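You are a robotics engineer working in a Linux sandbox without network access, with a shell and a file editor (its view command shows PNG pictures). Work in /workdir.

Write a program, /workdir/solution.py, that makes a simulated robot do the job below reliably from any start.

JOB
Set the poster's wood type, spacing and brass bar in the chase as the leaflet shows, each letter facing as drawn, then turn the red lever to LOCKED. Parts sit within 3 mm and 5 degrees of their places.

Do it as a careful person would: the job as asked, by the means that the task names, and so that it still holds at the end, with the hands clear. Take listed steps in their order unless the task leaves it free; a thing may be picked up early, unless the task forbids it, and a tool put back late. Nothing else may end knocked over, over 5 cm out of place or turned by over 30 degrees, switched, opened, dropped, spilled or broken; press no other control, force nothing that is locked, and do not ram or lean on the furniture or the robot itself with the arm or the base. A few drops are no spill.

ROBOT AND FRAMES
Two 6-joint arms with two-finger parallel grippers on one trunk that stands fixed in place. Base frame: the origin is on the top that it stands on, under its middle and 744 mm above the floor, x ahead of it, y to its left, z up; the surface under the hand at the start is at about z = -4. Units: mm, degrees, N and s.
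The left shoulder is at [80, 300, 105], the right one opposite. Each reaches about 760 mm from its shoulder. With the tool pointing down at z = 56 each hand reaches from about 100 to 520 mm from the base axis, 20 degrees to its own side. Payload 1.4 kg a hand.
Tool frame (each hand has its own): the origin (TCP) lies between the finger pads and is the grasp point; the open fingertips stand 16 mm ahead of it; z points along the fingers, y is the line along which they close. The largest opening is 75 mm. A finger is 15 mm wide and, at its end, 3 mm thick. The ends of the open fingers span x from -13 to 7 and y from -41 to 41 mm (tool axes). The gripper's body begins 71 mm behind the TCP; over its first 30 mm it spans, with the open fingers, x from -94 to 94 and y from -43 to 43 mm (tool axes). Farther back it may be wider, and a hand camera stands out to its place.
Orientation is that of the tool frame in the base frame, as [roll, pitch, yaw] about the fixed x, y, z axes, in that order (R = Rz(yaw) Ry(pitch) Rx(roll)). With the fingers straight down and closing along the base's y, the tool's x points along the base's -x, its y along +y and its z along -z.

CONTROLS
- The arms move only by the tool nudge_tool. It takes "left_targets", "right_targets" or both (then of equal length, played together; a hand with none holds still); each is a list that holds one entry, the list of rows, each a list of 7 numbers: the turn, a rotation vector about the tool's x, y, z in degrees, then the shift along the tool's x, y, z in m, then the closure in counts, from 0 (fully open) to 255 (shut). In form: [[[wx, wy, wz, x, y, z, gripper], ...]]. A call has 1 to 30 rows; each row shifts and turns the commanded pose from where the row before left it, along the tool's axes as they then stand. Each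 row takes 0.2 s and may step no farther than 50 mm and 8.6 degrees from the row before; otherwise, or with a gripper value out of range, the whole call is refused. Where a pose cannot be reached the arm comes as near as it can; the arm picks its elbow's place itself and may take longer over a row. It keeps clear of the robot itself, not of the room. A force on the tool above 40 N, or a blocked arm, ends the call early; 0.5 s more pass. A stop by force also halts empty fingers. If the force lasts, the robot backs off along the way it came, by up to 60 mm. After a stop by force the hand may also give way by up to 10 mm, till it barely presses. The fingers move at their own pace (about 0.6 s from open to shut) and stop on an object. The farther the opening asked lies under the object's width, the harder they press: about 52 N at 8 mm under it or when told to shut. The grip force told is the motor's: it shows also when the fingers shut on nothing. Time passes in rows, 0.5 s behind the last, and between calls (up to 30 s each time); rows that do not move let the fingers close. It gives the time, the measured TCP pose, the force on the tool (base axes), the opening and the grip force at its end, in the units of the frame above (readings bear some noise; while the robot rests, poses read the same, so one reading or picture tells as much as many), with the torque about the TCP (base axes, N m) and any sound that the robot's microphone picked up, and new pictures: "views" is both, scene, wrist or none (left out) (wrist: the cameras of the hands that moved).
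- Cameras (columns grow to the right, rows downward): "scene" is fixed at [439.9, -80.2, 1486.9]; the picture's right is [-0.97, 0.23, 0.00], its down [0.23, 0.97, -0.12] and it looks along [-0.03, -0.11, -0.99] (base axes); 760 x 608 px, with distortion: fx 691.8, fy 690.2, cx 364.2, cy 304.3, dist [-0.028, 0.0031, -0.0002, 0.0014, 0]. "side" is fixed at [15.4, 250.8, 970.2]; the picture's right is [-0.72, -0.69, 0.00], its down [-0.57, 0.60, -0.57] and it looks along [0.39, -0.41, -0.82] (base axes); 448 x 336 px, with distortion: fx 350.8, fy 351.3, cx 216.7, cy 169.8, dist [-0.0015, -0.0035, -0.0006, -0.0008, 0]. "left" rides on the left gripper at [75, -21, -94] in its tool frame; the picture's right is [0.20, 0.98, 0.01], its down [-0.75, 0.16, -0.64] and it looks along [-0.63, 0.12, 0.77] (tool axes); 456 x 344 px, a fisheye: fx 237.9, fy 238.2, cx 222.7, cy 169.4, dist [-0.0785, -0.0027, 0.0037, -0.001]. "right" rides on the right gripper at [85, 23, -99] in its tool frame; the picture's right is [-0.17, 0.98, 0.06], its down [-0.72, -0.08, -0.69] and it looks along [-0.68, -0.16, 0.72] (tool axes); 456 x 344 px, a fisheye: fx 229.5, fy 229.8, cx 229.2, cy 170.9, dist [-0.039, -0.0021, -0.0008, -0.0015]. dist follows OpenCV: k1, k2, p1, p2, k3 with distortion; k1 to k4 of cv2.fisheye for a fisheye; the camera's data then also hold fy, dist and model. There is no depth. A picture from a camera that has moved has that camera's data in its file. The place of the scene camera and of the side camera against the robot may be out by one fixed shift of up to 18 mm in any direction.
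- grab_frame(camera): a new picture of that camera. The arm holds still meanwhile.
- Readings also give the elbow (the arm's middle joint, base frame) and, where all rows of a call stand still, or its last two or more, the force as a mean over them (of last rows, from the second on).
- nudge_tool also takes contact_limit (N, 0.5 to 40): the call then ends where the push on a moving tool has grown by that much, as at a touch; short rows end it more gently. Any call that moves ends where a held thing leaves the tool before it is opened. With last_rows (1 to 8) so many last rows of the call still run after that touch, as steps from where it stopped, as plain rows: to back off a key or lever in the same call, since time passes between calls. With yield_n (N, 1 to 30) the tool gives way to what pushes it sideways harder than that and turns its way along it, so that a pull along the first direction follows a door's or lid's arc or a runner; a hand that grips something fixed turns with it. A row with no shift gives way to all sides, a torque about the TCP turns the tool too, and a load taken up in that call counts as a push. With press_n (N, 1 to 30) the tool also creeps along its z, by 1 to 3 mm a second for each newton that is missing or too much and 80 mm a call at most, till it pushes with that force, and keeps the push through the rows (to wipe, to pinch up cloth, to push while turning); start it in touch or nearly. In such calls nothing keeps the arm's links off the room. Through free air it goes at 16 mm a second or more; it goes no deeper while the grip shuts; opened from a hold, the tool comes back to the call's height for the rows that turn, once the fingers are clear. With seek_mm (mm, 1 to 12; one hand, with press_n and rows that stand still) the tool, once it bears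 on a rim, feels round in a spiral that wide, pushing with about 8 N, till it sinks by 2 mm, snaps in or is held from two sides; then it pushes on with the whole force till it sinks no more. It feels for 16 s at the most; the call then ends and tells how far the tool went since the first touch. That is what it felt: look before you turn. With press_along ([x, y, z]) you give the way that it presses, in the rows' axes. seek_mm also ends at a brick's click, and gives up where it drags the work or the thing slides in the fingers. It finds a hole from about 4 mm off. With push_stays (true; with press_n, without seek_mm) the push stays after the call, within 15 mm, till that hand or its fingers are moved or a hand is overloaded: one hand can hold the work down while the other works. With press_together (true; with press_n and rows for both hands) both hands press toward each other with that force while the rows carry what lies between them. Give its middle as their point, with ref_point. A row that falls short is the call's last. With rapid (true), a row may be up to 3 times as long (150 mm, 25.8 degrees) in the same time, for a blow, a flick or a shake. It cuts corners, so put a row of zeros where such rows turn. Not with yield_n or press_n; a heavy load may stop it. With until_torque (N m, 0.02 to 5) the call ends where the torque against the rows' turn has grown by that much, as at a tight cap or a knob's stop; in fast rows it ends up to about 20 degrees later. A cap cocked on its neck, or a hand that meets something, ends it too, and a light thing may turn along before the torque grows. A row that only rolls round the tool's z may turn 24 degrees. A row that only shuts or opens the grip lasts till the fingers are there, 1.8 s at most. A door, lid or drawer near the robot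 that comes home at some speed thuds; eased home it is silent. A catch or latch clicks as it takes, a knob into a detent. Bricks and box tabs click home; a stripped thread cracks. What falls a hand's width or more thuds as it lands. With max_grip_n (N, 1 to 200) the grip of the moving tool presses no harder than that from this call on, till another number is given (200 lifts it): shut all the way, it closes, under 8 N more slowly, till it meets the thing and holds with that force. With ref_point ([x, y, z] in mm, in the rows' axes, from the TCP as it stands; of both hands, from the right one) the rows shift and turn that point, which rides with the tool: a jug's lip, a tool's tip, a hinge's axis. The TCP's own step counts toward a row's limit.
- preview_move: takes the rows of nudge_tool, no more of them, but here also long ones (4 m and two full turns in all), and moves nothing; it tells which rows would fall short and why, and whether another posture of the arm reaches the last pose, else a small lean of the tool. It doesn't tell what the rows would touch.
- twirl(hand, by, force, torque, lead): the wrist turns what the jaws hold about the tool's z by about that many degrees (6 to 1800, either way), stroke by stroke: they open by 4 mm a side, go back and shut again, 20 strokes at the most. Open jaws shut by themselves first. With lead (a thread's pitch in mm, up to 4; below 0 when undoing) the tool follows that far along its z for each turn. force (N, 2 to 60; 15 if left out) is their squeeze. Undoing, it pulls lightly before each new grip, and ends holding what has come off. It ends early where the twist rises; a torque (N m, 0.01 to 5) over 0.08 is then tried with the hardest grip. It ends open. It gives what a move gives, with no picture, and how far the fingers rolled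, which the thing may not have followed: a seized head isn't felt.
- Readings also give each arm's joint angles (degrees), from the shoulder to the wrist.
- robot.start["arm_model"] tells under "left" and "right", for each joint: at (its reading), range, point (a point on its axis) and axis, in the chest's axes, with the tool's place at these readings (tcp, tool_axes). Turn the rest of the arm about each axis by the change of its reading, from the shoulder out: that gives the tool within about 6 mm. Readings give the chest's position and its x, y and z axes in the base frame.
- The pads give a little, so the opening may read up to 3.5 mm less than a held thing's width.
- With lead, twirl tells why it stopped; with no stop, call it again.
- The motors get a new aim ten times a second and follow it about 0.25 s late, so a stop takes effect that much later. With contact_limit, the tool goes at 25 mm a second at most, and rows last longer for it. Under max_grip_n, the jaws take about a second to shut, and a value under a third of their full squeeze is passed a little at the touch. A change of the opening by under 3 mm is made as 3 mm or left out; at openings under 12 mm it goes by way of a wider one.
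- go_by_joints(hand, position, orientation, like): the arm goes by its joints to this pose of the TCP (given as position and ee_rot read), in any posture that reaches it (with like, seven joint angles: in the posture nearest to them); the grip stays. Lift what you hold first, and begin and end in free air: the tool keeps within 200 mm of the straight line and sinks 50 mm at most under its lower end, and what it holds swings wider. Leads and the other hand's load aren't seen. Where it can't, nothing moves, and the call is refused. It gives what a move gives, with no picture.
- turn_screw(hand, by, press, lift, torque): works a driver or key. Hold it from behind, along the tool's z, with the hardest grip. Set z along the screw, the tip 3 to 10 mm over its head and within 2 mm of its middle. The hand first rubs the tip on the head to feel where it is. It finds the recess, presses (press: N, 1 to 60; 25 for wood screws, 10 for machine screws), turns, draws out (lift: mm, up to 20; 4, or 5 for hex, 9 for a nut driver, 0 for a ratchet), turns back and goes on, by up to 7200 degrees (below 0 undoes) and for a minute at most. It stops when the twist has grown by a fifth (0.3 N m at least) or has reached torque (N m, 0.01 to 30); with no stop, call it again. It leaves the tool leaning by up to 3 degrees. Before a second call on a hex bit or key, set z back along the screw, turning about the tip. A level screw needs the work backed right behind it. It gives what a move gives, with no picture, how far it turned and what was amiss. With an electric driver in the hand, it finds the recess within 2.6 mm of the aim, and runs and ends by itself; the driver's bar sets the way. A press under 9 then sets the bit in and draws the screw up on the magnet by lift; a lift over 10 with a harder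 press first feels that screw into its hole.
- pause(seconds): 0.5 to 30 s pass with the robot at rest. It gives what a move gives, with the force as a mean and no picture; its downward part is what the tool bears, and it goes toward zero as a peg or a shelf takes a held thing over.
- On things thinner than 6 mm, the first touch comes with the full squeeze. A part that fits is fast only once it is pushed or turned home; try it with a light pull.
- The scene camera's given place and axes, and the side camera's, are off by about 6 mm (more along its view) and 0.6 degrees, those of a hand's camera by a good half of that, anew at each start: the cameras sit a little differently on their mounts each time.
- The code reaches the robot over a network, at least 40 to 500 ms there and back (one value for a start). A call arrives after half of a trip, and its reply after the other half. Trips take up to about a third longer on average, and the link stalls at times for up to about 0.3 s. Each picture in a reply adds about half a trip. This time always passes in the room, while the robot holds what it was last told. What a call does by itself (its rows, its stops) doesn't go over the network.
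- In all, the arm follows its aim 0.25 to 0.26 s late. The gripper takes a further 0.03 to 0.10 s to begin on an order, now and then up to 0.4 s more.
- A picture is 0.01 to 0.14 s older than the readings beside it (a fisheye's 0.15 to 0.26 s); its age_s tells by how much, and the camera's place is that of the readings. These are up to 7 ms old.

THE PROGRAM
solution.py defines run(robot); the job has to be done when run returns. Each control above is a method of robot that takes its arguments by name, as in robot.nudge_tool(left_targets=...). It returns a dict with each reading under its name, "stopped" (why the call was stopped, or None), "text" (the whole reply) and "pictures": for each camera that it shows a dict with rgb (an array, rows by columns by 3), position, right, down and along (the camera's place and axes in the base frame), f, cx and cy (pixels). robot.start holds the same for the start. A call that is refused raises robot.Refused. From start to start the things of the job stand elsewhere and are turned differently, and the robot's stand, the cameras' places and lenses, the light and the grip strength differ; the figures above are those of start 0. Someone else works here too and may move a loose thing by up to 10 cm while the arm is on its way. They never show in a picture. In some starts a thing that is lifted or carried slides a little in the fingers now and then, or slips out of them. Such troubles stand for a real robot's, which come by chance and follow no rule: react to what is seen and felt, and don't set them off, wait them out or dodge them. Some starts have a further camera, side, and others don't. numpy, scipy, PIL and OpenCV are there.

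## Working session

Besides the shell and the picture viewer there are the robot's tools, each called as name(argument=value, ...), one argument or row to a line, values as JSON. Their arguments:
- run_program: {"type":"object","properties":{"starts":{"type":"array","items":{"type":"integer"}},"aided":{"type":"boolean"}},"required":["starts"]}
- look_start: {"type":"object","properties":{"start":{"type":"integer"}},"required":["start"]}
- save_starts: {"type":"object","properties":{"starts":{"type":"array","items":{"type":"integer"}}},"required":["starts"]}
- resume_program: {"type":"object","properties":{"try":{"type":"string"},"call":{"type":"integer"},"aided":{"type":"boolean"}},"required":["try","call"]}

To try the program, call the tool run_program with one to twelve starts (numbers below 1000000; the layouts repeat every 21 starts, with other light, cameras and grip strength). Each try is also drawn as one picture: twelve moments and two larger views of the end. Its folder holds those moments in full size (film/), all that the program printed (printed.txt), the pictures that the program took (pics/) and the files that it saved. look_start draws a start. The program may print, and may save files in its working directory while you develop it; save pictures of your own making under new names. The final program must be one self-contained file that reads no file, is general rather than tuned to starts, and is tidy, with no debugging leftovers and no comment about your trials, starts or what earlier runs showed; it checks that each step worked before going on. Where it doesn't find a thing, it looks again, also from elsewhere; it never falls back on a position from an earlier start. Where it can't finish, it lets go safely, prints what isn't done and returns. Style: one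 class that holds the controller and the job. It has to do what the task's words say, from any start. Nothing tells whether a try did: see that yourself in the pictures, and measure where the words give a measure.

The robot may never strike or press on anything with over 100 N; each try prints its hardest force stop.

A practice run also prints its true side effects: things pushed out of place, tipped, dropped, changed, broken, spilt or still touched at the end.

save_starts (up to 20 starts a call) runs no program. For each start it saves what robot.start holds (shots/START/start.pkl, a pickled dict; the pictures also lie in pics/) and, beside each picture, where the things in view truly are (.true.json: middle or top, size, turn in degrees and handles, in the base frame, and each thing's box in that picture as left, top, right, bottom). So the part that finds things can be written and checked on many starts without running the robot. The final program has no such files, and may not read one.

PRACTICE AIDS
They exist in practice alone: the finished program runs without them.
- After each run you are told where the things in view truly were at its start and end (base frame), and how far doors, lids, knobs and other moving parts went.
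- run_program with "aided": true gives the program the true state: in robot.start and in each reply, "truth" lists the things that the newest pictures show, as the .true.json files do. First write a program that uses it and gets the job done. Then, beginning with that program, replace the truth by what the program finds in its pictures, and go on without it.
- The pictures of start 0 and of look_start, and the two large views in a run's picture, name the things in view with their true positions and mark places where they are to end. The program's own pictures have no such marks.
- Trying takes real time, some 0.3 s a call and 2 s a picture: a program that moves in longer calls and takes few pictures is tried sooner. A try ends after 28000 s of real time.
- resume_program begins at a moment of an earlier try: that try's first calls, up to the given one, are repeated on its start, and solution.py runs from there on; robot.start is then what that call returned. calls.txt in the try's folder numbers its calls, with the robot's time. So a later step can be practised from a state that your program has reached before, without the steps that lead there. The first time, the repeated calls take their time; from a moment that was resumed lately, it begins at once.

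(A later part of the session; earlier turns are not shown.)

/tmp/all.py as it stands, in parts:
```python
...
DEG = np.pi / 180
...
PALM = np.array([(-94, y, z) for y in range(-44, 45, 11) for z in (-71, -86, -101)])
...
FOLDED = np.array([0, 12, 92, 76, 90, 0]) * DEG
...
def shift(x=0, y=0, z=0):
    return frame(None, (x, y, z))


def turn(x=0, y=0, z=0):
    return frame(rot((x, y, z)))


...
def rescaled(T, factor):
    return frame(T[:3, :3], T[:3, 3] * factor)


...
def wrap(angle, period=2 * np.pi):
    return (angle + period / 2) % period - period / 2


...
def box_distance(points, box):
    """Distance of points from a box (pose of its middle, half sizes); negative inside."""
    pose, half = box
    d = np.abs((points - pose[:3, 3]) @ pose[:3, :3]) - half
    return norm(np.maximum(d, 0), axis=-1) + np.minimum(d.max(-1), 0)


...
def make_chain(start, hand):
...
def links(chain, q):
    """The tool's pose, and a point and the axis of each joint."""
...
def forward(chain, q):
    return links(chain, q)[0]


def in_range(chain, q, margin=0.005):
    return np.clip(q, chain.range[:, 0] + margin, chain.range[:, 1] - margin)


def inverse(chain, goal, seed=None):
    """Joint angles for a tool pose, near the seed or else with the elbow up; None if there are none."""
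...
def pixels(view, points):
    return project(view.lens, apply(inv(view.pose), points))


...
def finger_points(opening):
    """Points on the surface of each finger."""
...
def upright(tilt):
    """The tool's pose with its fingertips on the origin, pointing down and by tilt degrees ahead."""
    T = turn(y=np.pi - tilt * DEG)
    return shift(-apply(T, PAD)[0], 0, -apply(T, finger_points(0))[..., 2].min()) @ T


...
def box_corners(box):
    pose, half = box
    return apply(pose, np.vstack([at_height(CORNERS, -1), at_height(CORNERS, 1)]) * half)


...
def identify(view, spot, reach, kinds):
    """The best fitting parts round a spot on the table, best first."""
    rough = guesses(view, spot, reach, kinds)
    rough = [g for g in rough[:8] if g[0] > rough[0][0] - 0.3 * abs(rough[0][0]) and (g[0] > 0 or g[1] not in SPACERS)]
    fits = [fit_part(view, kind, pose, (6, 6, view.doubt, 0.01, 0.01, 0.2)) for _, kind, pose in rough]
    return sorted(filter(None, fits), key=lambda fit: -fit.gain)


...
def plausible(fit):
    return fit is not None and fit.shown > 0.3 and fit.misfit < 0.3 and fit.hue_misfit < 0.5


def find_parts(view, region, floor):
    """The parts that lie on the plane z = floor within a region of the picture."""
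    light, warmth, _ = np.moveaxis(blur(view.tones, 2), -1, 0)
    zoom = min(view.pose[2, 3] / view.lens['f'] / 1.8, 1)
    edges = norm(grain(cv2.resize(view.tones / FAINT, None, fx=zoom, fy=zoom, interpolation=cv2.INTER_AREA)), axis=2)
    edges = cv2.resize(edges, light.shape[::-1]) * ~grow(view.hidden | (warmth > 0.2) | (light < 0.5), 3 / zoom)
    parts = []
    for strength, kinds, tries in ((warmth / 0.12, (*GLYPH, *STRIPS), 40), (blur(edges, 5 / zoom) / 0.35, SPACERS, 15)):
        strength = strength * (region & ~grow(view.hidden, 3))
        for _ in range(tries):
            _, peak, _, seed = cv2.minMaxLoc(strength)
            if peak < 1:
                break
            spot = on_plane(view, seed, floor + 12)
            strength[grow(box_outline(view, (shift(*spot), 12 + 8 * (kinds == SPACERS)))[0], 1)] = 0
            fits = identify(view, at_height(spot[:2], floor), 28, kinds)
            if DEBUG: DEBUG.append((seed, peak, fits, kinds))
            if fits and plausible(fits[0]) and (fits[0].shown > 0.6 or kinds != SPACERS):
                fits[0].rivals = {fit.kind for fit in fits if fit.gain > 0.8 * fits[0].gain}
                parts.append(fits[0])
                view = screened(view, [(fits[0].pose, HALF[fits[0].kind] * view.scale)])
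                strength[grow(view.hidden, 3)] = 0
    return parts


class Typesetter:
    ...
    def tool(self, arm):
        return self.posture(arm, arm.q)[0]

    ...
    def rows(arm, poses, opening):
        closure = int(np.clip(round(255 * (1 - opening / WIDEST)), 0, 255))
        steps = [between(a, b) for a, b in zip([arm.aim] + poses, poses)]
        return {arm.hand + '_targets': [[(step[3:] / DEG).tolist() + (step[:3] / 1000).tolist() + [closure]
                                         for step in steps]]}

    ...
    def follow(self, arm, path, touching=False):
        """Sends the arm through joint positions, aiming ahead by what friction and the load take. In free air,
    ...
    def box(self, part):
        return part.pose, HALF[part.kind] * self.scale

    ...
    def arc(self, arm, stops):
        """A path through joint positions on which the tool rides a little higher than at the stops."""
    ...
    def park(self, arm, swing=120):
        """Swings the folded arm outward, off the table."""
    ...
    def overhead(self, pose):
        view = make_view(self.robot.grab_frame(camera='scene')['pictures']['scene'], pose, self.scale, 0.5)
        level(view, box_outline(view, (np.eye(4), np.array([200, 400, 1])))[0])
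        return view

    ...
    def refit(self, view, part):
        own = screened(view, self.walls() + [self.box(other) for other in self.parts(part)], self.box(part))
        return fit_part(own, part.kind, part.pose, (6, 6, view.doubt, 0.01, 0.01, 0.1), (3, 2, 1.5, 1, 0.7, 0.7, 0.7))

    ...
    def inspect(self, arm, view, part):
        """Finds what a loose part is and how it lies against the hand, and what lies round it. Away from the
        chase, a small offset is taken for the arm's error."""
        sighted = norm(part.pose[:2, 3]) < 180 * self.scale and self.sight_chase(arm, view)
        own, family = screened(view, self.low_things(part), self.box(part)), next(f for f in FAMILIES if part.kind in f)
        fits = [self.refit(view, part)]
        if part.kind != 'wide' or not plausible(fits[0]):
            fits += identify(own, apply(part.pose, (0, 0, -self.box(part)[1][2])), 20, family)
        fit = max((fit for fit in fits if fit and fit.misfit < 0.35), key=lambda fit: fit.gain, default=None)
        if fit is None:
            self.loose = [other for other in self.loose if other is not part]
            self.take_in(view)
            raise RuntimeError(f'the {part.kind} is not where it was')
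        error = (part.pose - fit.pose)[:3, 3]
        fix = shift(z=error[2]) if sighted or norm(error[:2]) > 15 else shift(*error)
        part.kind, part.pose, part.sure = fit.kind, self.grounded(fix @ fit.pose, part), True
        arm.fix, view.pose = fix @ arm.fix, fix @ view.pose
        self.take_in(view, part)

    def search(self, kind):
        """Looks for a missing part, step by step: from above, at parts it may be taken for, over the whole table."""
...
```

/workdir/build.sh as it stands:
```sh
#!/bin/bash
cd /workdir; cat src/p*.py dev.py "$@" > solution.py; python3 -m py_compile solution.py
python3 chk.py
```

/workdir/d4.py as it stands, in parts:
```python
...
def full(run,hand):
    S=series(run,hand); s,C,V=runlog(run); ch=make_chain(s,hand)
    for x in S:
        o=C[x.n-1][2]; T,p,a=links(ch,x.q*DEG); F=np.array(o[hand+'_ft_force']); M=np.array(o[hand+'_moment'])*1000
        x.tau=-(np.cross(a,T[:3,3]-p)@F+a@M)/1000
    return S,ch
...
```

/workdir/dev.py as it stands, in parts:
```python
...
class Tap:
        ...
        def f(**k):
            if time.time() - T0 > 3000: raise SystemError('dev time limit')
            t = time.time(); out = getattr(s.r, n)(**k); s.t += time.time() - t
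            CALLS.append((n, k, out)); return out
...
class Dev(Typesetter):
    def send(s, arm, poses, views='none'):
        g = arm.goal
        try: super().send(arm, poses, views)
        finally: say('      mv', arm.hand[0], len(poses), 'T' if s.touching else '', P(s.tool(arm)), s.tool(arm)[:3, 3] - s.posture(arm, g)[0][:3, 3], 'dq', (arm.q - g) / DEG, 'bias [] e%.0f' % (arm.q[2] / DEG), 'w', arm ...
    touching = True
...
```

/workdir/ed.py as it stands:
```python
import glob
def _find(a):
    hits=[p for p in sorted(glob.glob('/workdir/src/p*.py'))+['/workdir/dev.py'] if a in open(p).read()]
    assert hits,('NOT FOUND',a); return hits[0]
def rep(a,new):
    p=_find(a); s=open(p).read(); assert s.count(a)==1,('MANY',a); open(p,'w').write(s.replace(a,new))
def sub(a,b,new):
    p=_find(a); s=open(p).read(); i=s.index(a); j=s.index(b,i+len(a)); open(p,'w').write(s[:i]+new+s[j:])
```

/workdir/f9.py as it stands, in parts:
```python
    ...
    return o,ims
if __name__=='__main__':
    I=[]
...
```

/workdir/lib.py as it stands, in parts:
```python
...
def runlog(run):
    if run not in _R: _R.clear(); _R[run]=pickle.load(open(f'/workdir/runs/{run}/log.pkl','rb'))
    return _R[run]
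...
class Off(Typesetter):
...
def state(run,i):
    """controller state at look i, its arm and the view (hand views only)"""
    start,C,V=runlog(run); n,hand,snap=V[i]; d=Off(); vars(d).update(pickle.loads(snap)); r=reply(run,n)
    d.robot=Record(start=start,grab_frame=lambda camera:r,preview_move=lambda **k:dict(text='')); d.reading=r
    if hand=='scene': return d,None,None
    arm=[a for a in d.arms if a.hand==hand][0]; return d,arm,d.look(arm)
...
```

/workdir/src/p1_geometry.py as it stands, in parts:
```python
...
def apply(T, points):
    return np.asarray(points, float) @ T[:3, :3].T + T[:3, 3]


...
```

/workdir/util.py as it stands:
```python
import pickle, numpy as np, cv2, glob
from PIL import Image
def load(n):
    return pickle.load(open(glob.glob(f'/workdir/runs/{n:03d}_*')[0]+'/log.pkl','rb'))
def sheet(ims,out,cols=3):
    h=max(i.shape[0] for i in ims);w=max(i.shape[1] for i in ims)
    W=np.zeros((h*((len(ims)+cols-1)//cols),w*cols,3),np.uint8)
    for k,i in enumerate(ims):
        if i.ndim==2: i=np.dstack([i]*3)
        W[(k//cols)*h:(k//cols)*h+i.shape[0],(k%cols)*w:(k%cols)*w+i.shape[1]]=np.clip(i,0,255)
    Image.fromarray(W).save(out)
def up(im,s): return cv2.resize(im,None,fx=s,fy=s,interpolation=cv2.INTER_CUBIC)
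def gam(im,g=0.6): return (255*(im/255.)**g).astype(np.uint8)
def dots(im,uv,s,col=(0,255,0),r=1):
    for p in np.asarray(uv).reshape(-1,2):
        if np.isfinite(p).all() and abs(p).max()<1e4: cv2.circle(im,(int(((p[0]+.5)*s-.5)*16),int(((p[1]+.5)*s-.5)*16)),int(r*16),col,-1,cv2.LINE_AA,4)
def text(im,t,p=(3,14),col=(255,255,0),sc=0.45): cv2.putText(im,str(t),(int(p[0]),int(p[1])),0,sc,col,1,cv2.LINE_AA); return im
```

View /workdir/v/b.png

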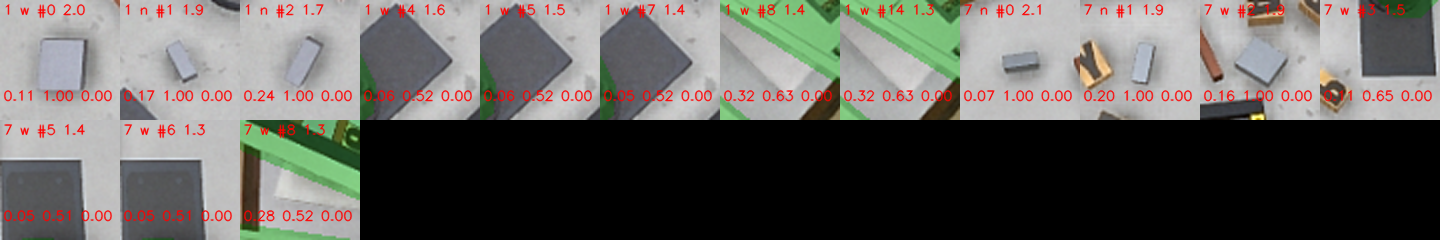

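```bash
cd /workdir && python3 - <<'EOF'
from ed import *
rep('fits[0].shown > 0.6 or','fits[0].shown > 0.72 or')
rep('''        fits = [self.refit(view, part)]
        if part.kind != 'wide' or not plausible(fits[0]):
            fits += identify(own, apply(part.pose, (0, 0, -self.box(part)[1][2])), 20, family)
''','''        fits = [self.refit(view, part)] + identify(own, apply(part.pose, (0, 0, -self.box(part)[1][2])), 20, family)
''')
EOF
cat > g1.py <<'EOF'
from lib import *
import collections
for run,a,b in (('015_start4',630,682),('015_start21',305,311),('015_start10',157,166),('015_start4',320,326),('015_start3',484,488)):
    C=runlog(run)[1]; c=collections.Counter()
    for n,k,o in C[a:b]:
        t=' '.join(l for l in o['text'].split('\n') if not l.startswith(('left_','right_','chest','t:','left joints','right joints')))
        key=n+re.sub(r'[-\d.]+','#',t)[:150]
        if not c[key]: print(run,n,t[:700])
        c[key]+=1
    print(list(c.values()))
d=state('015_start4',20)[0]; ch=d.arms[0].chain; print(ch.point,ch.range/DEG)
EOF
python3 g1.py; sed -n '/^def make_chain/,/^def project/p' src/p1_geometry.py
```

```text
015_start4 nudge_tool 
015_start4 preview_move right hand would fall short: row 13, 14, 15, 16 (row 13: the arm would meet the robot's body; short by 5.0 mm and 1.0 degrees; no clear posture reaches the last pose from here; it does with the tool turned by [5.0, 13.0, -5.0] degrees about the base axes)
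015_start4 preview_move right hand would fall short: row 15 (row 15: the arm would meet the robot's body; short by 17.0 mm and 5.0 degrees; no clear posture reaches the last pose from here; it does with the tool turned by [14.0, 25.0, 10.0] degrees about the base axes)
015_start4 preview_move right hand would fall short: row 14, 15, 16 (row 14: the arm would meet the robot's body; short by 29.0 mm and 0.0 degrees; no clear posture reaches the last pose from here; it does with the tool turned by [6.0, 13.0, -3.0] degrees about the base axes)
015_start4 preview_move right hand would fall short: row 13, 14, 15, 16, 17 (row 13: the arm would meet the robot's body; short by 4.0 mm and 0.0 degrees; no clear posture reaches the last pose from here)
015_start4 preview_move right hand would fall short: row 15, 18 (row 15: the arm would meet the robot's body; short by 13.0 mm and 3.0 degrees; no clear posture reaches the last pose from here)
015_start4 preview_move right hand would fall short: row 15, 16, 17, 18 (row 15: the arm would meet the robot's body; short by 12.0 mm and 4.0 degrees; another posture of the arm reaches the last pose)
[3, 29, 7, 5, 5, 2, 1]
015_start21 nudge_tool 
[6]
015_start10 nudge_tool 
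015_start10 preview_move left hand would fall short: row 2 (row 2: the arm would meet the robot's body; short by 4.0 mm and 1.0 degrees; another posture of the arm reaches the last pose)
015_start10 preview_move every row is in reach
015_start10 nudge_tool left hand out of reach, approached as far as the arm can: row 3 (row 3: the arm would meet the robot's body; short by 9.0 mm and 3.0 degrees)
[3, 2, 3, 1]
015_start4 preview_move left hand would fall short: row 23, 24, 25, 26 (row 23: the arm would meet the robot's body; short by 9.0 mm and 1.0 degrees; no clear posture reaches the last pose from here)
015_start4 preview_move every row is in reach
015_start4 nudge_tool right hand out of reach, approached as far as the arm can: row 22 (row 22: the arm would meet the robot's body; short by 6.0 mm and 1.0 degrees)
015_start4 nudge_tool 
[1, 3, 1, 1]
015_start3 nudge_tool 
015_start3 nudge_tool left hand out of reach, approached as far as the arm can: row 2 (row 2: the arm would meet the robot's body; short by 9.0 mm and 0.0 degrees)
[3, 1]
[[  60.  -300.1   64.2]
 [  64.  -319.7  105.1]
 [  65.1 -325.3  369.1]
 [ 114.8 -572.5  362.4]
 [ 122.5 -611.1  288.3]
 [ 114.6 -572.4  253.1]] [[-148.  173.]
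 [ -88.  118.]
 [   2.  175.]
 [ -88.   88.]
 [   2.  178.]
 [-118.  118.]]
def make_chain(start, hand):
    model = start['arm_model'][hand]
    chest = axes_frame(start['chest axes'], start['chest position'])
    axis = np.array(model['axis'], float)[JOINTS] @ chest[:3, :3].T
    return Record(at=np.radians(model['at'])[JOINTS], range=np.radians(model['range'])[JOINTS],
                  point=apply(chest, np.array(model['point'], float)[JOINTS]),
                  axis=axis / norm(axis, axis=1)[:, None],
                  tool=chest @ axes_frame(model['tool_axes'], model['tcp']))


def links(chain, q):
    """The tool's pose, and a point and the axis of each joint."""
    R, p = np.eye(3), np.zeros(3)
    points, axes = np.zeros((6, 3)), np.zeros((6, 3))
    for j in range(6):
        points[j], axes[j] = R @ chain.point[j] + p, R @ chain.axis[j]
        R = R @ rot(chain.axis[j] * (q[j] - chain.at[j]))
        p = points[j] - R @ chain.point[j]
    return frame(R, p) @ chain.tool, points, axes


def forward(chain, q):
    return links(chain, q)[0]


def in_range(chain, q, margin=0.005):
    return np.clip(q, chain.range[:, 0] + margin, chain.range[:, 1] - margin)


def inverse(chain, goal, seed=None):
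    """Joint angles for a tool pose, near the seed or else with the elbow up; None if there are none."""
    if seed is None:
        wrist = apply(goal, WRIST) - chain.point[0]
        bearing, sense = np.arctan2(wrist[1], wrist[0]), np.sign(chain.axis[0][2])
        seed = [sense * bearing, 0.35, 1.5, 1.2, np.pi / 2, sense * wrap(bearing - yaw_of(goal))]
    q, weight = np.array(seed, float), np.array([1, 1, 1, 200, 200, 200.0])
    for _ in range(20):
        T, points, axes = links(chain, q)
        error = weight * np.r_[goal[:3, 3] - T[:3, 3], rotvec(goal[:3, :3] @ T[:3, :3].T)]
        if np.abs(error).max() < 1e-2:
            q[5] = wrap(q[5])
            return q
        J = np.vstack([np.cross(axes, T[:3, 3] - points).T, axes.T]) * weight[:, None]
        step = np.linalg.solve(J.T @ J + np.eye(6), J.T @ error)
        q += step * min(1, 0.5 / np.abs(step).max())
    return None


# ----------------------------------------------------------------- cameras


def project(lens, P):
```

```bash
cd /workdir && cat > g2.py <<'EOF'
from lib import *
ims=[]
for run,xy in (('015_start4',(-197,-95)),('015_start4',(-204,53)),('015_start22',None),('015_start21',(-215,-21)),('015_start10',(-190,61))):
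    V=runlog(run)[2]; c=[]
    if xy is None: xy=[p for p in state(run,17)[0].loose if p.kind=='I' and p.pose[0,3]<-100][0].pose[:2,3]
    for i,x in enumerate(V):
        if i<15: continue
        s=pickle.loads(x[2]); d=Off(); vars(d).update(s)
        if x[1]=='scene':
            if i==15: c.append((-1,i))
            continue
        a=[a for a in d.arms if a.hand==x[1]][0]; c.append((norm(d.tool(a)[:2,3]-xy),i))
    for _,i in sorted(c)[:2]:
        d,arm,v=state(run,i)
        if arm is None: v=d.overhead(rescaled(d.scene,d.scale))
        u=pixels(v,np.array([[*xy,5]]))[0].astype(int); h=80 if arm else 40
        ims.append(text(up(np.pad(gam(v.rgb),((200,200),(200,200),(0,0)))[u[1]+200-h:u[1]+200+h,u[0]+200-h:u[0]+200+h],160//h),run[9:]+' %d'%V[i][0]))
sheet(ims[::2]+ims[1::2],'v/a.png',5)
EOF
python3 g2.py; grep -E "PLAN (F|I|A)|DOWN" runs/015_start4/log.txt | cut -c1-150 | sed -n 5,22p;  grep -E "PLAN I" runs/015_start22/log.txt | cut -c1-150
```

```text
123 PLAN I (-150.0 323.6 5.7 y39.6 t1.0) ('right', 0, 0, 0, '0.0', array([ 0.5 ,  0.  , 15.01]), False) 0.4s t 259.4
139  DOWN I [-0.17  1.05 -0.27] [0.56 0.   0.11]
157  DOWN R [-0.52  0.4  -3.08] [ 0.02  0.26 -0.06]
177  DOWN P [-1.97  1.47 -1.53] [ 0.15  0.69 -0.25]
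240  DOWN reglet [1.4 0.3 0.3] [0.35 0.09 0.1 ]
297 PLAN F (-204.1 52.9 5.7 y-24.4 t0.0) None 9.7s t 544.5
346 PLAN F (-204.1 52.9 5.7 y-24.4 t0.0) None 9.1s t 563.5
390  DOWN F [1.45 0.4  0.82] [ 0.06 -0.3  -0.05]
394 PLAN F (-172.6 112.4 5.7 y-24.4 t0.0) ('right', 0, 0, 0, '0.0', array([ 0.5 ,  0.  , 15.01]), False) 0.4s t 591.1
408  DOWN F [-0.71 -0.91 -0.68] [-0.32 -0.21  0.02]
412 PLAN A (-86.4 -194.5 5.7 y78.1 t0.2) ('right', 0, 0, 0, '0.0', array([ 0.5 ,  0.  , 15.01]), False) 0.3s t 616.6
427  DOWN A [ 1.55 -0.48 -2.51] [-0.27 -0.61 -0.23]
431 PLAN I (54.6 429.6 5.7 y48.3 t1.5) ('left', 0, 0, 0, '0.0', array([ 0.5 ,  0.  , 15.01]), '(-50.0 225.0 5.7 y-0.0 t0.0)') 0.7s t 651.6
445  DOWN I [ 0.62 -1.38 -2.39] [-0.11  0.27  0.12]
448 PLAN I (-50.1 224.5 5.7 y0.1 t0.0) ('right', 0, 0, 0, '0.0', array([ 0.5 ,  0.  , 15.01]), False) 0.1s t 681.9
463  DOWN I [-0.2  -1.4  -1.18] [-0.04 -0.05  0.16]
484  DOWN R [ 1.05 -0.09 -3.92] [ 0.19 -0.56  0.11]
507  DOWN wide [ 0.26 -0.57 -0.31] [ 0.21 -0.25 -0.12]
156 PLAN I (164.5 116.9 6.0 y163.4 t0.7) ('right', 2, 0, 10, '1.0', array([ 1.56,  0.  , 15.99]), False) 0.2s t 360.3
356 PLAN I (-170.3 -150.1 6.0 y56.5 t0.1) ('right', 3, 0, -33, '6.0', array([-2.77,  0.  , 15.03]), '(-50.0 175.0 6.0 y30.0 t0.0)') 1.8s t 664.4
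371 PLAN I (-49.9 173.3 6.0 y30.1 t0.0) ('right', 0, 0, 0, '0.0', array([ 0.5 ,  0.  , 14.98]), False) 0.2s t 691.9Traceback (most recent call last):
  File "/workdir/g2.py", line 5, in <module>
    if xy is None: xy=[p for p in state(run,17)[0].loose if p.kind=='I' and p.pose[0,3]<-100][0].pose[:2,3]
                      ~~~~~~~~~~~~~~~~~~~~~~~~~~~~~~~~~~~~~~~~~~~~~~~~~~~~~~~~~~~~~~~~~~~~~~~^^^
IndexError: list index out of range
```

View /workdir/v/a.png

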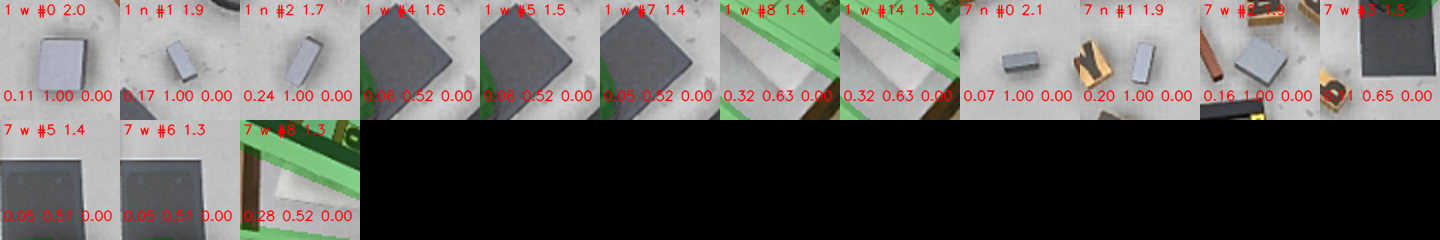

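```bash
cd /workdir && sed -i "s/('015_start22',None)/('015_start22',(-170,-150))/" g2.py && python3 g2.py; python3 - <<'EOF'
from lib import *
import json,os
for s in sorted(map(int,os.listdir('shots')),key=lambda s:(s%21,s)):
    if s>41: continue
    st=pickle.load(open(f'shots/{s}/start.pkl','rb')); tr=json.load(open(f'shots/{s}/pics/000_scene.true.json'))['things']
    F=[make_chain(st,h).point[0] for h in ('left','right')]
    print(s,F[1].round(),[(t['name'].split()[-1 if 'letter' in t['name'] else 0],(t['centre'][:2]-f[:2]).round().tolist(),t['yaw']) for t in tr for f in F if norm(t['centre'][:2]-f[:2])<125])
EOF
```

```text
0 [  60. -300.   64.] [('i', [81.0, 19.0], -63.0)]
21 [  60. -300.   64.] [('i', [81.0, 19.0], -63.0)]
1 [  60. -300.   64.] [('i', [62.0, -79.0], -128.0)]
22 [  60. -300.   64.] [('i', [62.0, -79.0], -128.0)]
2 [  60. -300.   64.] []
23 [  60. -300.   64.] []
3 [  60. -300.   64.] []
24 [  60. -300.   64.] []
4 [  60. -300.   64.] [('f', [57.0, 83.0], -23.0), ('a', [67.0, -64.0], 22.0)]
25 [  60. -300.   64.] [('f', [57.0, 83.0], -23.0), ('a', [67.0, -64.0], 22.0)]
5 [  60. -300.   64.] []
26 [  60. -300.   64.] []
6 [  60. -300.   64.] [('m', [95.0, 3.0], -3.0)]
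27 [  60. -300.   64.] [('m', [95.0, 3.0], -3.0)]
7 [  60. -300.   64.] []
28 [  60. -300.   64.] []
8 [  60. -300.   64.] [('t', [85.0, -68.0], 120.0)]
29 [  60. -300.   64.] [('t', [85.0, -68.0], 120.0)]
9 [  60. -300.   64.] [('i', [98.0, 29.0], -71.0)]
30 [  60. -300.   64.] [('i', [98.0, 29.0], -71.0)]
10 [  60. -300.   64.] [('n', [83.0, -24.0], -123.0)]
31 [  60. -300.   64.] [('n', [83.0, -24.0], -123.0)]
```

View /workdir/v/a.png

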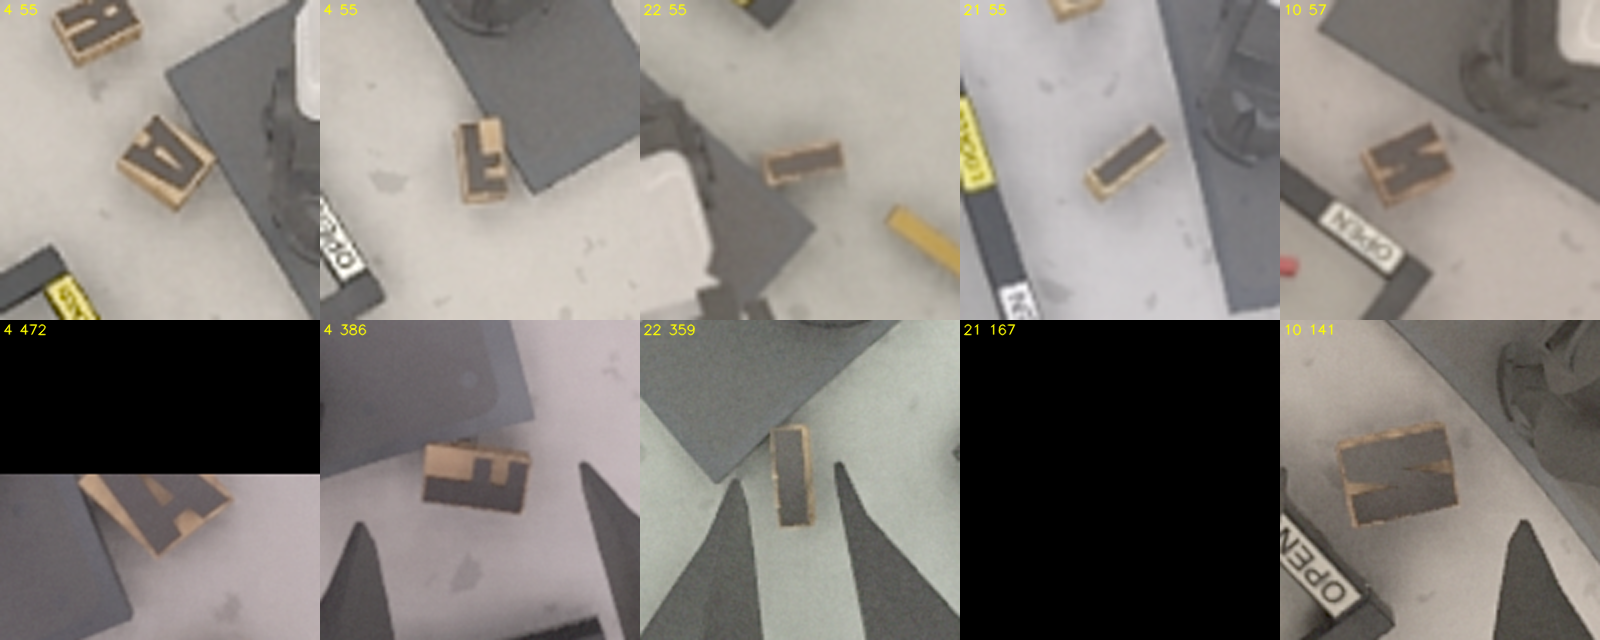

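```bash
cd /workdir && cat > x4.py <<'EOF'

def job(d):
    rng=np.random.default_rng(int(abs(d.reading['left_position'][0])*10)); out=[]
    for a in d.arms: d.park(a)
    left,right=d.arms; foot=right.chain.point[0]
    for arm,N in ((right,700),(left,300)):
        start=FOLDED.copy()
        if arm is left: start=inverse(arm.chain,shift(200,-180,120)@turn(z=-75*DEG)@upright(20))
        d.follow(arm,d.arc(arm,[arm.q,FOLDED,start])); n=0
        while n<N:
            spot=np.array([rng.uniform(45,105),rng.uniform(-110,110),rng.uniform(0,20)]); yaw=rng.uniform(-np.pi,np.pi); tilt=rng.uniform(-40,40); lean=rng.choice([0,rng.uniform(-45,45)]); op=rng.choice([0,30,60,75])
            T=shift(*foot[:2])@shift(*spot)@turn(z=yaw)@turn(x=lean*DEG)@upright(round(tilt))
            q=inverse(arm.chain,T)
            if q is None or norm(in_range(arm.chain,q,2*DEG)-q)>0 or q[2]<15*DEG: continue
            poses=[forward(arm.chain,arm.q+(q-arm.q)*t) for t in (.25,.5,.75,1)]
            t=d.robot.r.preview_move(**d.rows(arm,poses,op))['text']; n+=1
            out.append((arm.hand,spot,yaw,tilt,lean,op,q,T,t))
        d.park(arm)
    pickle.dump(out,open('map.pkl','wb'))
EOF
./build.sh x4.py
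```

```text
find_parts undefined {'DEBUG'}
turn_lever undefined {'say'}
work undefined {'say'}
```

run_program(
  starts=[2,3],
)

```text
start 2: the program ran to its end; ended at 450 s after 1008 calls; force stops 0; side effects: none; picture: runs/017_start2/film.png
truly, at the start (base frame, mm): poster letter p middle [366.0, -21.0, 3.0], turned -17.0 degrees; poster letter r middle [254.0, -19.0, 3.0], turned 5.0 degrees; poster letter i middle [149.0, 443.0, 3.0], turned 165.0 degrees; poster letter n middle [82.0, -42.0, 3.0], turned 162.0 degrees; poster letter t middle [440.0, 325.0, 3.0], turned -166.0 degrees; narrow spacing block middle [425.0, 64.0, -1.0], turned -137.0 degrees; reglet strip middle [447.0, 439.0, -1.0], turned -90.0 degrees; poster letter f middle [127.0, 192.0, 3.0], turned -110.0 degrees; poster letter a middle [305.0, -265.0, 3.0], turned 49.0 degrees; poster letter i middle [320.0, 327.0, 3.0], turned 178.0 degrees; poster letter r middle [499.0, 410.0, 3.0], turned -179.0 degrees; wide spacing block middle [341.0, 54.0, -1.0], turned 166.0 degrees; reglet strip middle [218.0, -139.0, -1.0], turned -151.0 degrees; poster letter m middle [336.0, 430.0, 3.0], turned 10.0 degrees; poster letter a middle [249.0, 47.0, 3.0], turned -125.0 degrees; poster letter y middle [305.0, 544.0, 3.0], turned 133.0 degrees
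truly, at the end (base frame, mm): poster letter p middle [366.0, -21.0, 3.0], turned -17.0 degrees; poster letter r middle [254.0, -19.0, 3.0], turned 5.0 degrees; poster letter i middle [149.0, 443.0, 3.0], turned 165.0 degrees; poster letter n middle [82.0, -42.0, 3.0], turned 162.0 degrees; poster letter t middle [440.0, 325.0, 3.0], turned -166.0 degrees; narrow spacing block middle [425.0, 64.0, -1.0], turned -137.0 degrees; reglet strip middle [447.0, 439.0, -1.0], turned -90.0 degrees; poster letter f middle [127.0, 192.0, 3.0], turned -110.0 degrees; poster letter a middle [305.0, -265.0, 3.0], turned 49.0 degrees; poster letter i middle [320.0, 327.0, 3.0], turned 178.0 degrees; poster letter r middle [499.0, 410.0, 3.0], turned -179.0 degrees; wide spacing block middle [341.0, 54.0, -1.0], turned 166.0 degrees; reglet strip middle [218.0, -139.0, -1.0], turned -151.0 degrees; poster letter m middle [336.0, 430.0, 3.0], turned 10.0 degrees; poster letter a middle [249.0, 47.0, 3.0], turned -125.0 degrees; poster letter y middle [305.0, 544.0, 3.0], turned 133.0 degrees

start 3: the program ran to its end; ended at 129 s after 1008 calls; force stops 0; side effects: none; picture: runs/017_start3/film.png
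truly, at the start (base frame, mm): poster letter p middle [327.0, 50.0, 10.0], turned -123.0 degrees; poster letter r middle [245.0, -391.0, 10.0], turned -173.0 degrees; poster letter i middle [347.0, -24.0, 10.0], turned 101.0 degrees; poster letter n middle [394.0, -682.0, 10.0], turned 35.0 degrees; poster letter t middle [314.0, 172.0, 10.0], turned -19.0 degrees; narrow spacing block middle [86.0, -495.0, 5.0], turned -48.0 degrees; reglet strip middle [227.0, -16.0, 5.0], turned 102.0 degrees; poster letter f middle [160.0, -150.0, 10.0], turned -73.0 degrees; poster letter a middle [384.0, -592.0, 10.0], turned -46.0 degrees; poster letter i middle [203.0, -554.0, 10.0], turned -33.0 degrees; poster letter r middle [343.0, -496.0, 10.0], turned -100.0 degrees; wide spacing block middle [431.0, 43.0, 5.0], turned 160.0 degrees; reglet strip middle [447.0, -494.0, 5.0], turned 90.0 degrees; poster letter m middle [378.0, -389.0, 10.0], turned -119.0 degrees; poster letter a middle [410.0, 137.0, 10.0], turned -151.0 degrees; poster letter y middle [103.0, 57.0, 10.0], turned 163.0 degrees
truly, at the end (base frame, mm): poster letter p middle [327.0, 50.0, 10.0], turned -123.0 degrees; poster letter r middle [245.0, -391.0, 10.0], turned -173.0 degrees; poster letter i middle [347.0, -24.0, 10.0], turned 101.0 degrees; poster letter n middle [394.0, -682.0, 10.0], turned 35.0 degrees; poster letter t middle [314.0, 172.0, 10.0], turned -19.0 degrees; narrow spacing block middle [86.0, -495.0, 5.0], turned -48.0 degrees; reglet strip middle [227.0, -16.0, 5.0], turned 102.0 degrees; poster letter f middle [160.0, -150.0, 10.0], turned -73.0 degrees; poster letter a middle [384.0, -592.0, 10.0], turned -46.0 degrees; poster letter i middle [203.0, -554.0, 10.0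], turned -33.0 degrees; poster letter r middle [343.0, -496.0, 10.0], turned -100.0 degrees; wide spacing block middle [431.0, 43.0, 5.0], turned 160.0 degrees; reglet strip middle [447.0, -494.0, 5.0], turned 90.0 degrees; poster letter m middle [378.0, -389.0, 10.0], turned -119.0 degrees; poster letter a middle [410.0, 137.0, 10.0], turned -151.0 degrees; poster letter y middle [103.0, 57.0, 10.0], turned 163.0 degrees
```

```bash
cd /workdir && cat > g3.py <<'EOF'
from lib import *
import collections
M=sum([pickle.load(open(f'runs/017_start{s}/map.pkl','rb')) for s in (2,3)],[])
def ok(t):
    m=re.search(r'fall short: row ([\d, ]+)',t); return not m or '4' not in m.group(1)
if __name__=='__main__':
  print(collections.Counter((m[0],ok(m[-1]),re.sub(r'[-\d.,]+ ?','',m[-1])[:90]) for m in M))
  W=np.full((800,1500,3),255,np.uint8)
  def plot(k,x,y,xr,yr,c): cv2.circle(W,(int(k%3*500+20+460*(x-xr[0])/(xr[1]-xr[0])),int(k//3*400+380-360*(y-yr[0])/(yr[1]-yr[0]))),3,(0,160,0) if c else (255,0,0),-1)
  for hand,spot,yaw,tilt,lean,op,q,T,t in M:
    r=norm(spot[:2]); az=np.arctan2(spot[1],spot[0]); rel=wrap(yaw-az)/DEG
    if hand=='right':
        inward=np.arcsin(-T[:2,2]@spot[:2]/r)/DEG
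        plot(0 if r<80 else 1 if r<100 else 2,rel,inward,(-180,180),(-10,50),ok(t))
        if abs(rel)>135: plot(3,r,inward,(45,150),(-10,50),ok(t))
        if abs(rel)<45: plot(4,r,inward,(45,150),(-10,50),ok(t))
    else: plot(5,spot[1],spot[0],(-110,110),(45,105),ok(t))
  for k,l in enumerate(['r<80: rel yaw(-180..180) vs inward(-10..50)','r<100','r>100','|rel|>135: r(45..150) vs inward','|rel|<45','other arm: aside vs ahead']): text(W,l,(k%3*500+10,k//3*400+12),(0,0,0)); cv2.rectangle(W,(k%3*500+20,k//3*400+20),(k%3*500+480,k//3*400+380),(0,0,0))
  sheet([W],'v/a.png',1)
EOF
python3 g3.py
```

```text
Counter({('right', False, "right hand would fall short: row (row : the arm would meet the robot's body; short by mm a"): 1103, ('right', True, 'every row is in reach'): 297, ('left', False, "left hand would fall short: row (row : the arm would meet the robot's body; short by mm an"): 233, ('left', True, 'every row is in reach'): 204, ('left', False, 'left hand would fall short: row (row : the arm would meet the other arm; short by mm and d'): 163})
```

View /workdir/v/a.png

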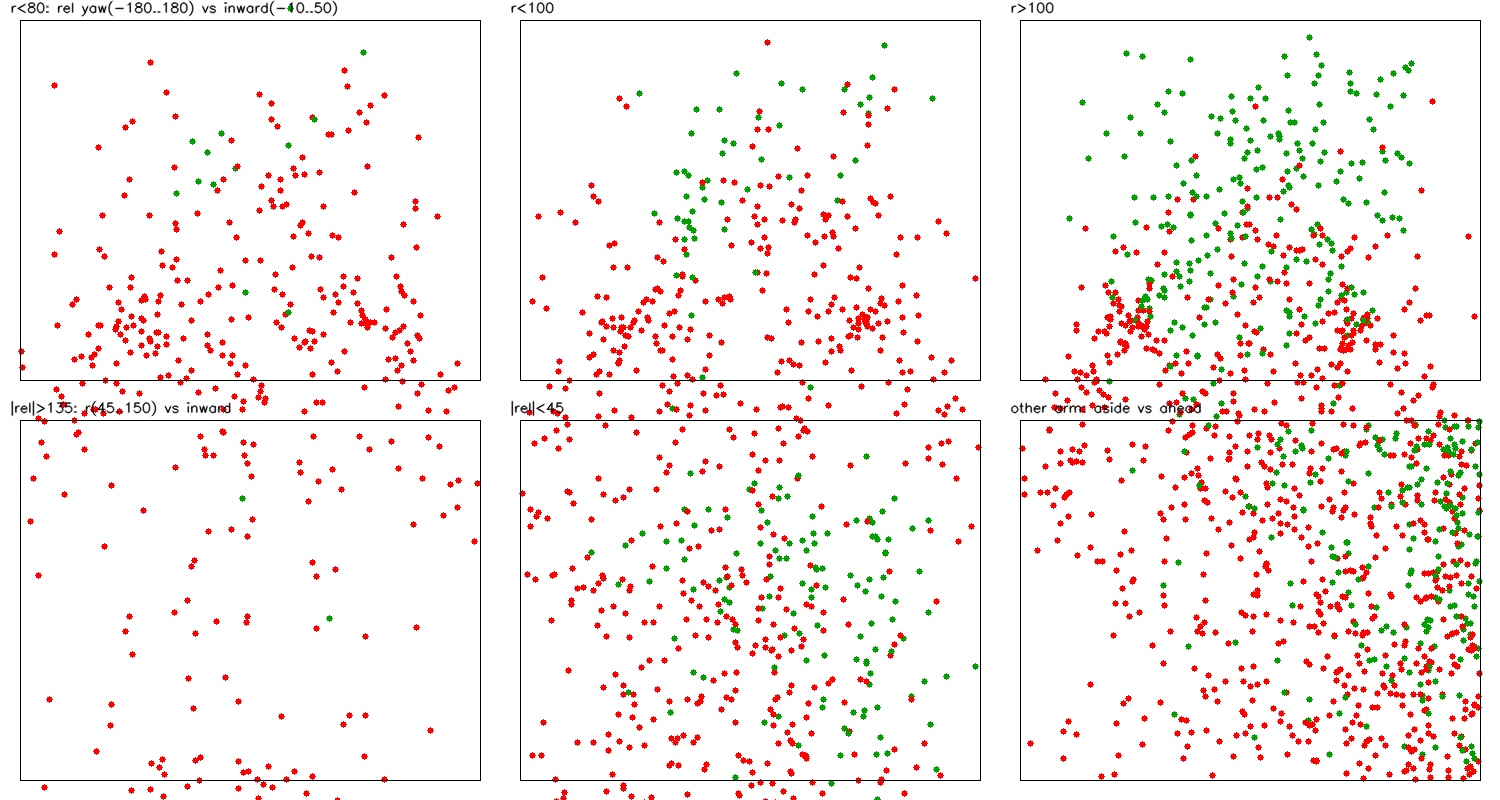

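```bash
cd /workdir && cat > g4.py <<'EOF'
from g3 import *
d=state('015_start3',20)[0]; ch={a.hand:a.chain for a in d.arms}
plate=(shift(60,-300,3),np.array([37,101,3.]))
def feats(m,op=None):
    hand,spot,yaw,tilt,lean,o,q,T,t=m; o=o if op is None else op
    f=apply(T,finger_points(int(o)).reshape(-1,3)); col=lambda p:np.hypot(norm(p[:,:2]-(60,-300),axis=1),np.maximum(p[:,2]-60,0)).min()
    return box_distance(f,plate).min(),col(f),col(apply(T,PALM)),col(apply(T,[(-94,0,-80)]))
if __name__=='__main__':
  W=np.full((800,1500,3),255,np.uint8)
  def plot(k,x,y,xr,yr,c):
    if xr[0]<x<xr[1] and yr[0]<y<yr[1]: cv2.circle(W,(int(k%3*500+20+460*(x-xr[0])/(xr[1]-xr[0])),int(k//3*400+380-360*(y-yr[0])/(yr[1]-yr[0]))),3,(0,160,0) if c else (255,0,0),-1)
  for m in M:
    a,b=feats(m),feats(m,75); c=ok(m[-1]); k=3*(m[0]=='left')
    if 'other arm' in m[-1]: continue
    plot(k,a[0],a[2],(0,80),(0,160),c); plot(k+1,b[0],b[2],(0,80),(0,160),c); plot(k+2,a[0],a[1],(0,80),(0,160),c)
  for k,l in enumerate(['plate(0..80) vs palm-col(0..160), asked opening','opening 75','plate vs finger-col']*2): text(W,l,(k%3*500+10,k//3*400+12),(0,0,0)); cv2.rectangle(W,(k%3*500+20,k//3*400+20),(k%3*500+480,k//3*400+380),(0,0,0))
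  sheet([W],'v/a.png',1)
EOF
python3 g4.py
```

```text
(no output)
```

View /workdir/v/a.png

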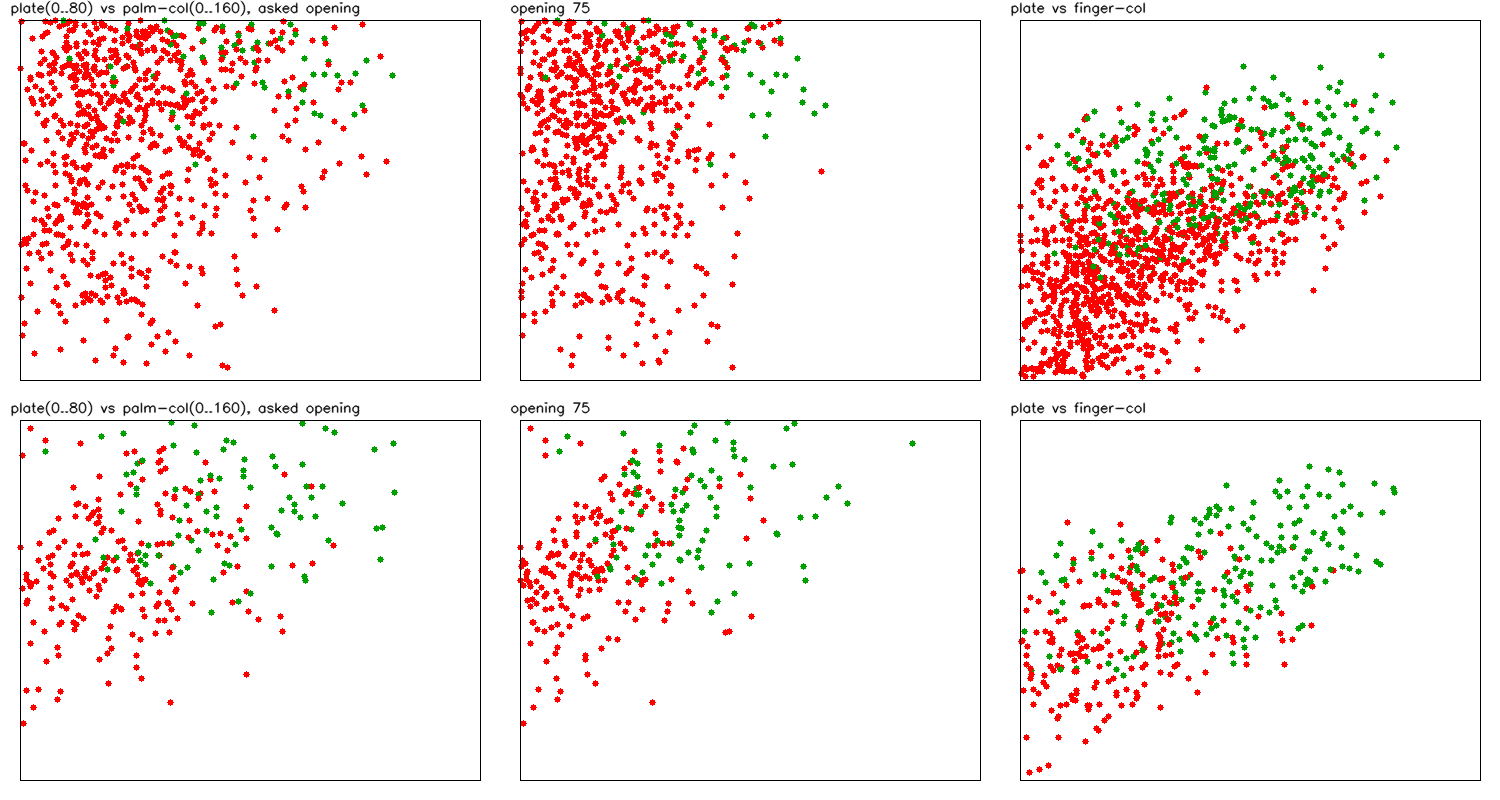

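```bash
cd /workdir && cat > g5.py <<'EOF'
from g4 import *
from scipy.spatial import ConvexHull
for h in ('right','left'): print(h,[(o,np.mean([ok(m[-1]) for m in M if m[0]==h and m[5]==o]).round(2)) for o in (0,30,60,75)])
ring=np.array([(36*np.cos(a),36*np.sin(a),64) for a in np.arange(12)*30*DEG])+(60,-300,0)
E=ConvexHull(np.vstack([box_corners(plate),ring])).equations
def F(m):
    hand,spot,yaw,tilt,lean,o,q,T,t=m; J=links(ch[hand],q)[1]; out={}
    sets={'f75':finger_points(75).reshape(-1,3),'fo':finger_points(int(o)).reshape(-1,3),'palm':np.array([(x,y,z) for x in(-94,-50,0) for y in (-43,0,43) for z in (-71,-101)]),'cam':np.array([(80,0,-95),(60,0,-120)]),'wr':np.array([(-44,0,-130),(-44,0,-170)])}
    for k,p in sets.items():
        p=apply(T,p); out[k+'_hull']=(p@E[:,:3].T+E[:,3]).max(1).min(); out[k+'_plate']=box_distance(p,plate).min()
        out[k+'_sh']=norm(p-(J[1] if hand=='right' else (50,-317,105)),axis=1).min()
        out[k+'_up']=norm(p[:,None]-np.linspace(J[1],J[2],20),axis=-1).min() if hand=='right' else 300
    return out
use=[m for m in M if 'other arm' not in m[-1]]; X=[F(m) for m in use]; K=list(X[0]); X=np.array([[x[k] for k in K] for x in X]); y=np.array([ok(m[-1]) for m in use])
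lo=np.percentile(X[y],.5,axis=0); left=~y; print(left.sum())
for _ in range(6):
    j=((X<lo)&left[:,None]).sum(0).argmax(); print(K[j],np.percentile(X[y,j],(0,.5,2,5,10)),((X[:,j]<lo[j])&left).sum()); left&=X[:,j]>=lo[j]
print(left.sum(),dict(zip(K,lo.round())))
for i in np.flatnonzero(left)[:14]: print(use[i][0],use[i][1].round(),X[i,[0,1,2,3,8,10,11]].round(),re.findall(r'row [\d, ]+\(|by \S+ mm',use[i][-1]))
EOF
python3 g5.py
```

```text
right [(0, np.float64(0.2)), (30, np.float64(0.2)), (60, np.float64(0.23)), (75, np.float64(0.23))]
left [(0, np.float64(0.33)), (30, np.float64(0.37)), (60, np.float64(0.34)), (75, np.float64(0.32))]
1336
palm_sh [49.48 55.29 61.49 68.33 73.48] 797
f75_hull [-9.56 -4.63 -1.17  2.52  7.92] 139
cam_up [36.49 43.1  48.61 55.15 64.86] 88
f75_sh [44.75 46.95 49.49 51.65 56.79] 75
wr_plate [106.97 122.38 134.29 141.88 148.8 ] 13
cam_plate [49.39 53.82 60.68 69.24 84.87] 8
216 {'f75_hull': np.float64(-5.0), 'f75_plate': np.float64(-2.0), 'f75_sh': np.float64(47.0), 'f75_up': np.float64(47.0), 'fo_hull': np.float64(-3.0), 'fo_plate': np.float64(-2.0), 'fo_sh': np.float64(50.0), 'fo_up': np.float64(50.0), 'palm_hull': np.float64(29.0), 'palm_plate': np.float64(44.0), 'palm_sh': np.float64(55.0), 'palm_up': np.float64(55.0), 'cam_hull': np.float64(32.0), 'cam_plate': np.float64(54.0), 'cam_sh': np.float64(47.0), 'cam_up': np.float64(43.0), 'wr_hull': np.float64(107.0), 'wr_plate': np.float64(122.0), 'wr_sh': np.float64(118.0), 'wr_up': np.float64(118.0)}
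right [82. 54.  7.] [ 32.  40.  98.  98.  93. 109. 108.] ['row 4 (', 'by 7.0 mm']
right [81. 71.  3.] [ 31.  34. 117. 117.  96. 124. 124.] ['row 4 (', 'by 12.0 mm']
right [75. 62.  7.] [ 2. 18. 48. 48. 64. 68. 68.] ['row 4 (', 'by 21.0 mm']
right [70. 63. 19.] [  9.  38.  71.  71.  71. 104.  98.] ['row 4 (', 'by 15.0 mm']
right [103.  75.  19.] [28. 36. 47. 47. 63. 64. 64.] ['row 4 (', 'by 10.0 mm']
right [ 91. -55.  12.] [ 42.  43.  89.  89.  87. 101. 101.] ['row 4 (', 'by 13.0 mm']
right [ 61. -40.  18.] [-2. 35. 49. 49. 77. 80. 78.] ['row 4 (', 'by 6.0 mm']
right [49. 71.  3.] [ -1.  13.  93.  93.  78. 106. 106.] ['row 4 (', 'by 20.0 mm']
right [ 65. -98.   6.] [-4.  9. 65. 65. 68. 85. 85.] ['row 4 (', 'by 19.0 mm']
right [100.  38.  17.] [23. 28. 57. 57. 64. 66. 66.] ['row 4 (', 'by 44.0 mm']
right [ 76. -47.  20.] [-2. 14. 55. 55. 61. 70. 70.] ['row 4 (', 'by 17.0 mm']
right [103.  30.  18.] [ 53.  53. 103. 103.  85. 113. 112.] ['row 4 (', 'by 14.0 mm']
right [87. 68.  4.] [ 5. 16. 54. 54. 61. 74. 74.] ['row 4 (', 'by 12.0 mm']
right [89. 88.  1.] [ 0. 10. 53. 53. 48. 72. 72.] ['row 4 (', 'by 16.0 mm']
```

```bash
cd /workdir && sed -e 's/((right,700),(left,300))/((right,500),)/; s/        d.follow(arm,d.arc/        arm.opening=0; d.follow(arm,d.arc/' x4.py > x5.py && ./build.sh x5.py
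```

```text
find_parts undefined {'DEBUG'}
turn_lever undefined {'say'}
work undefined {'say'}
```

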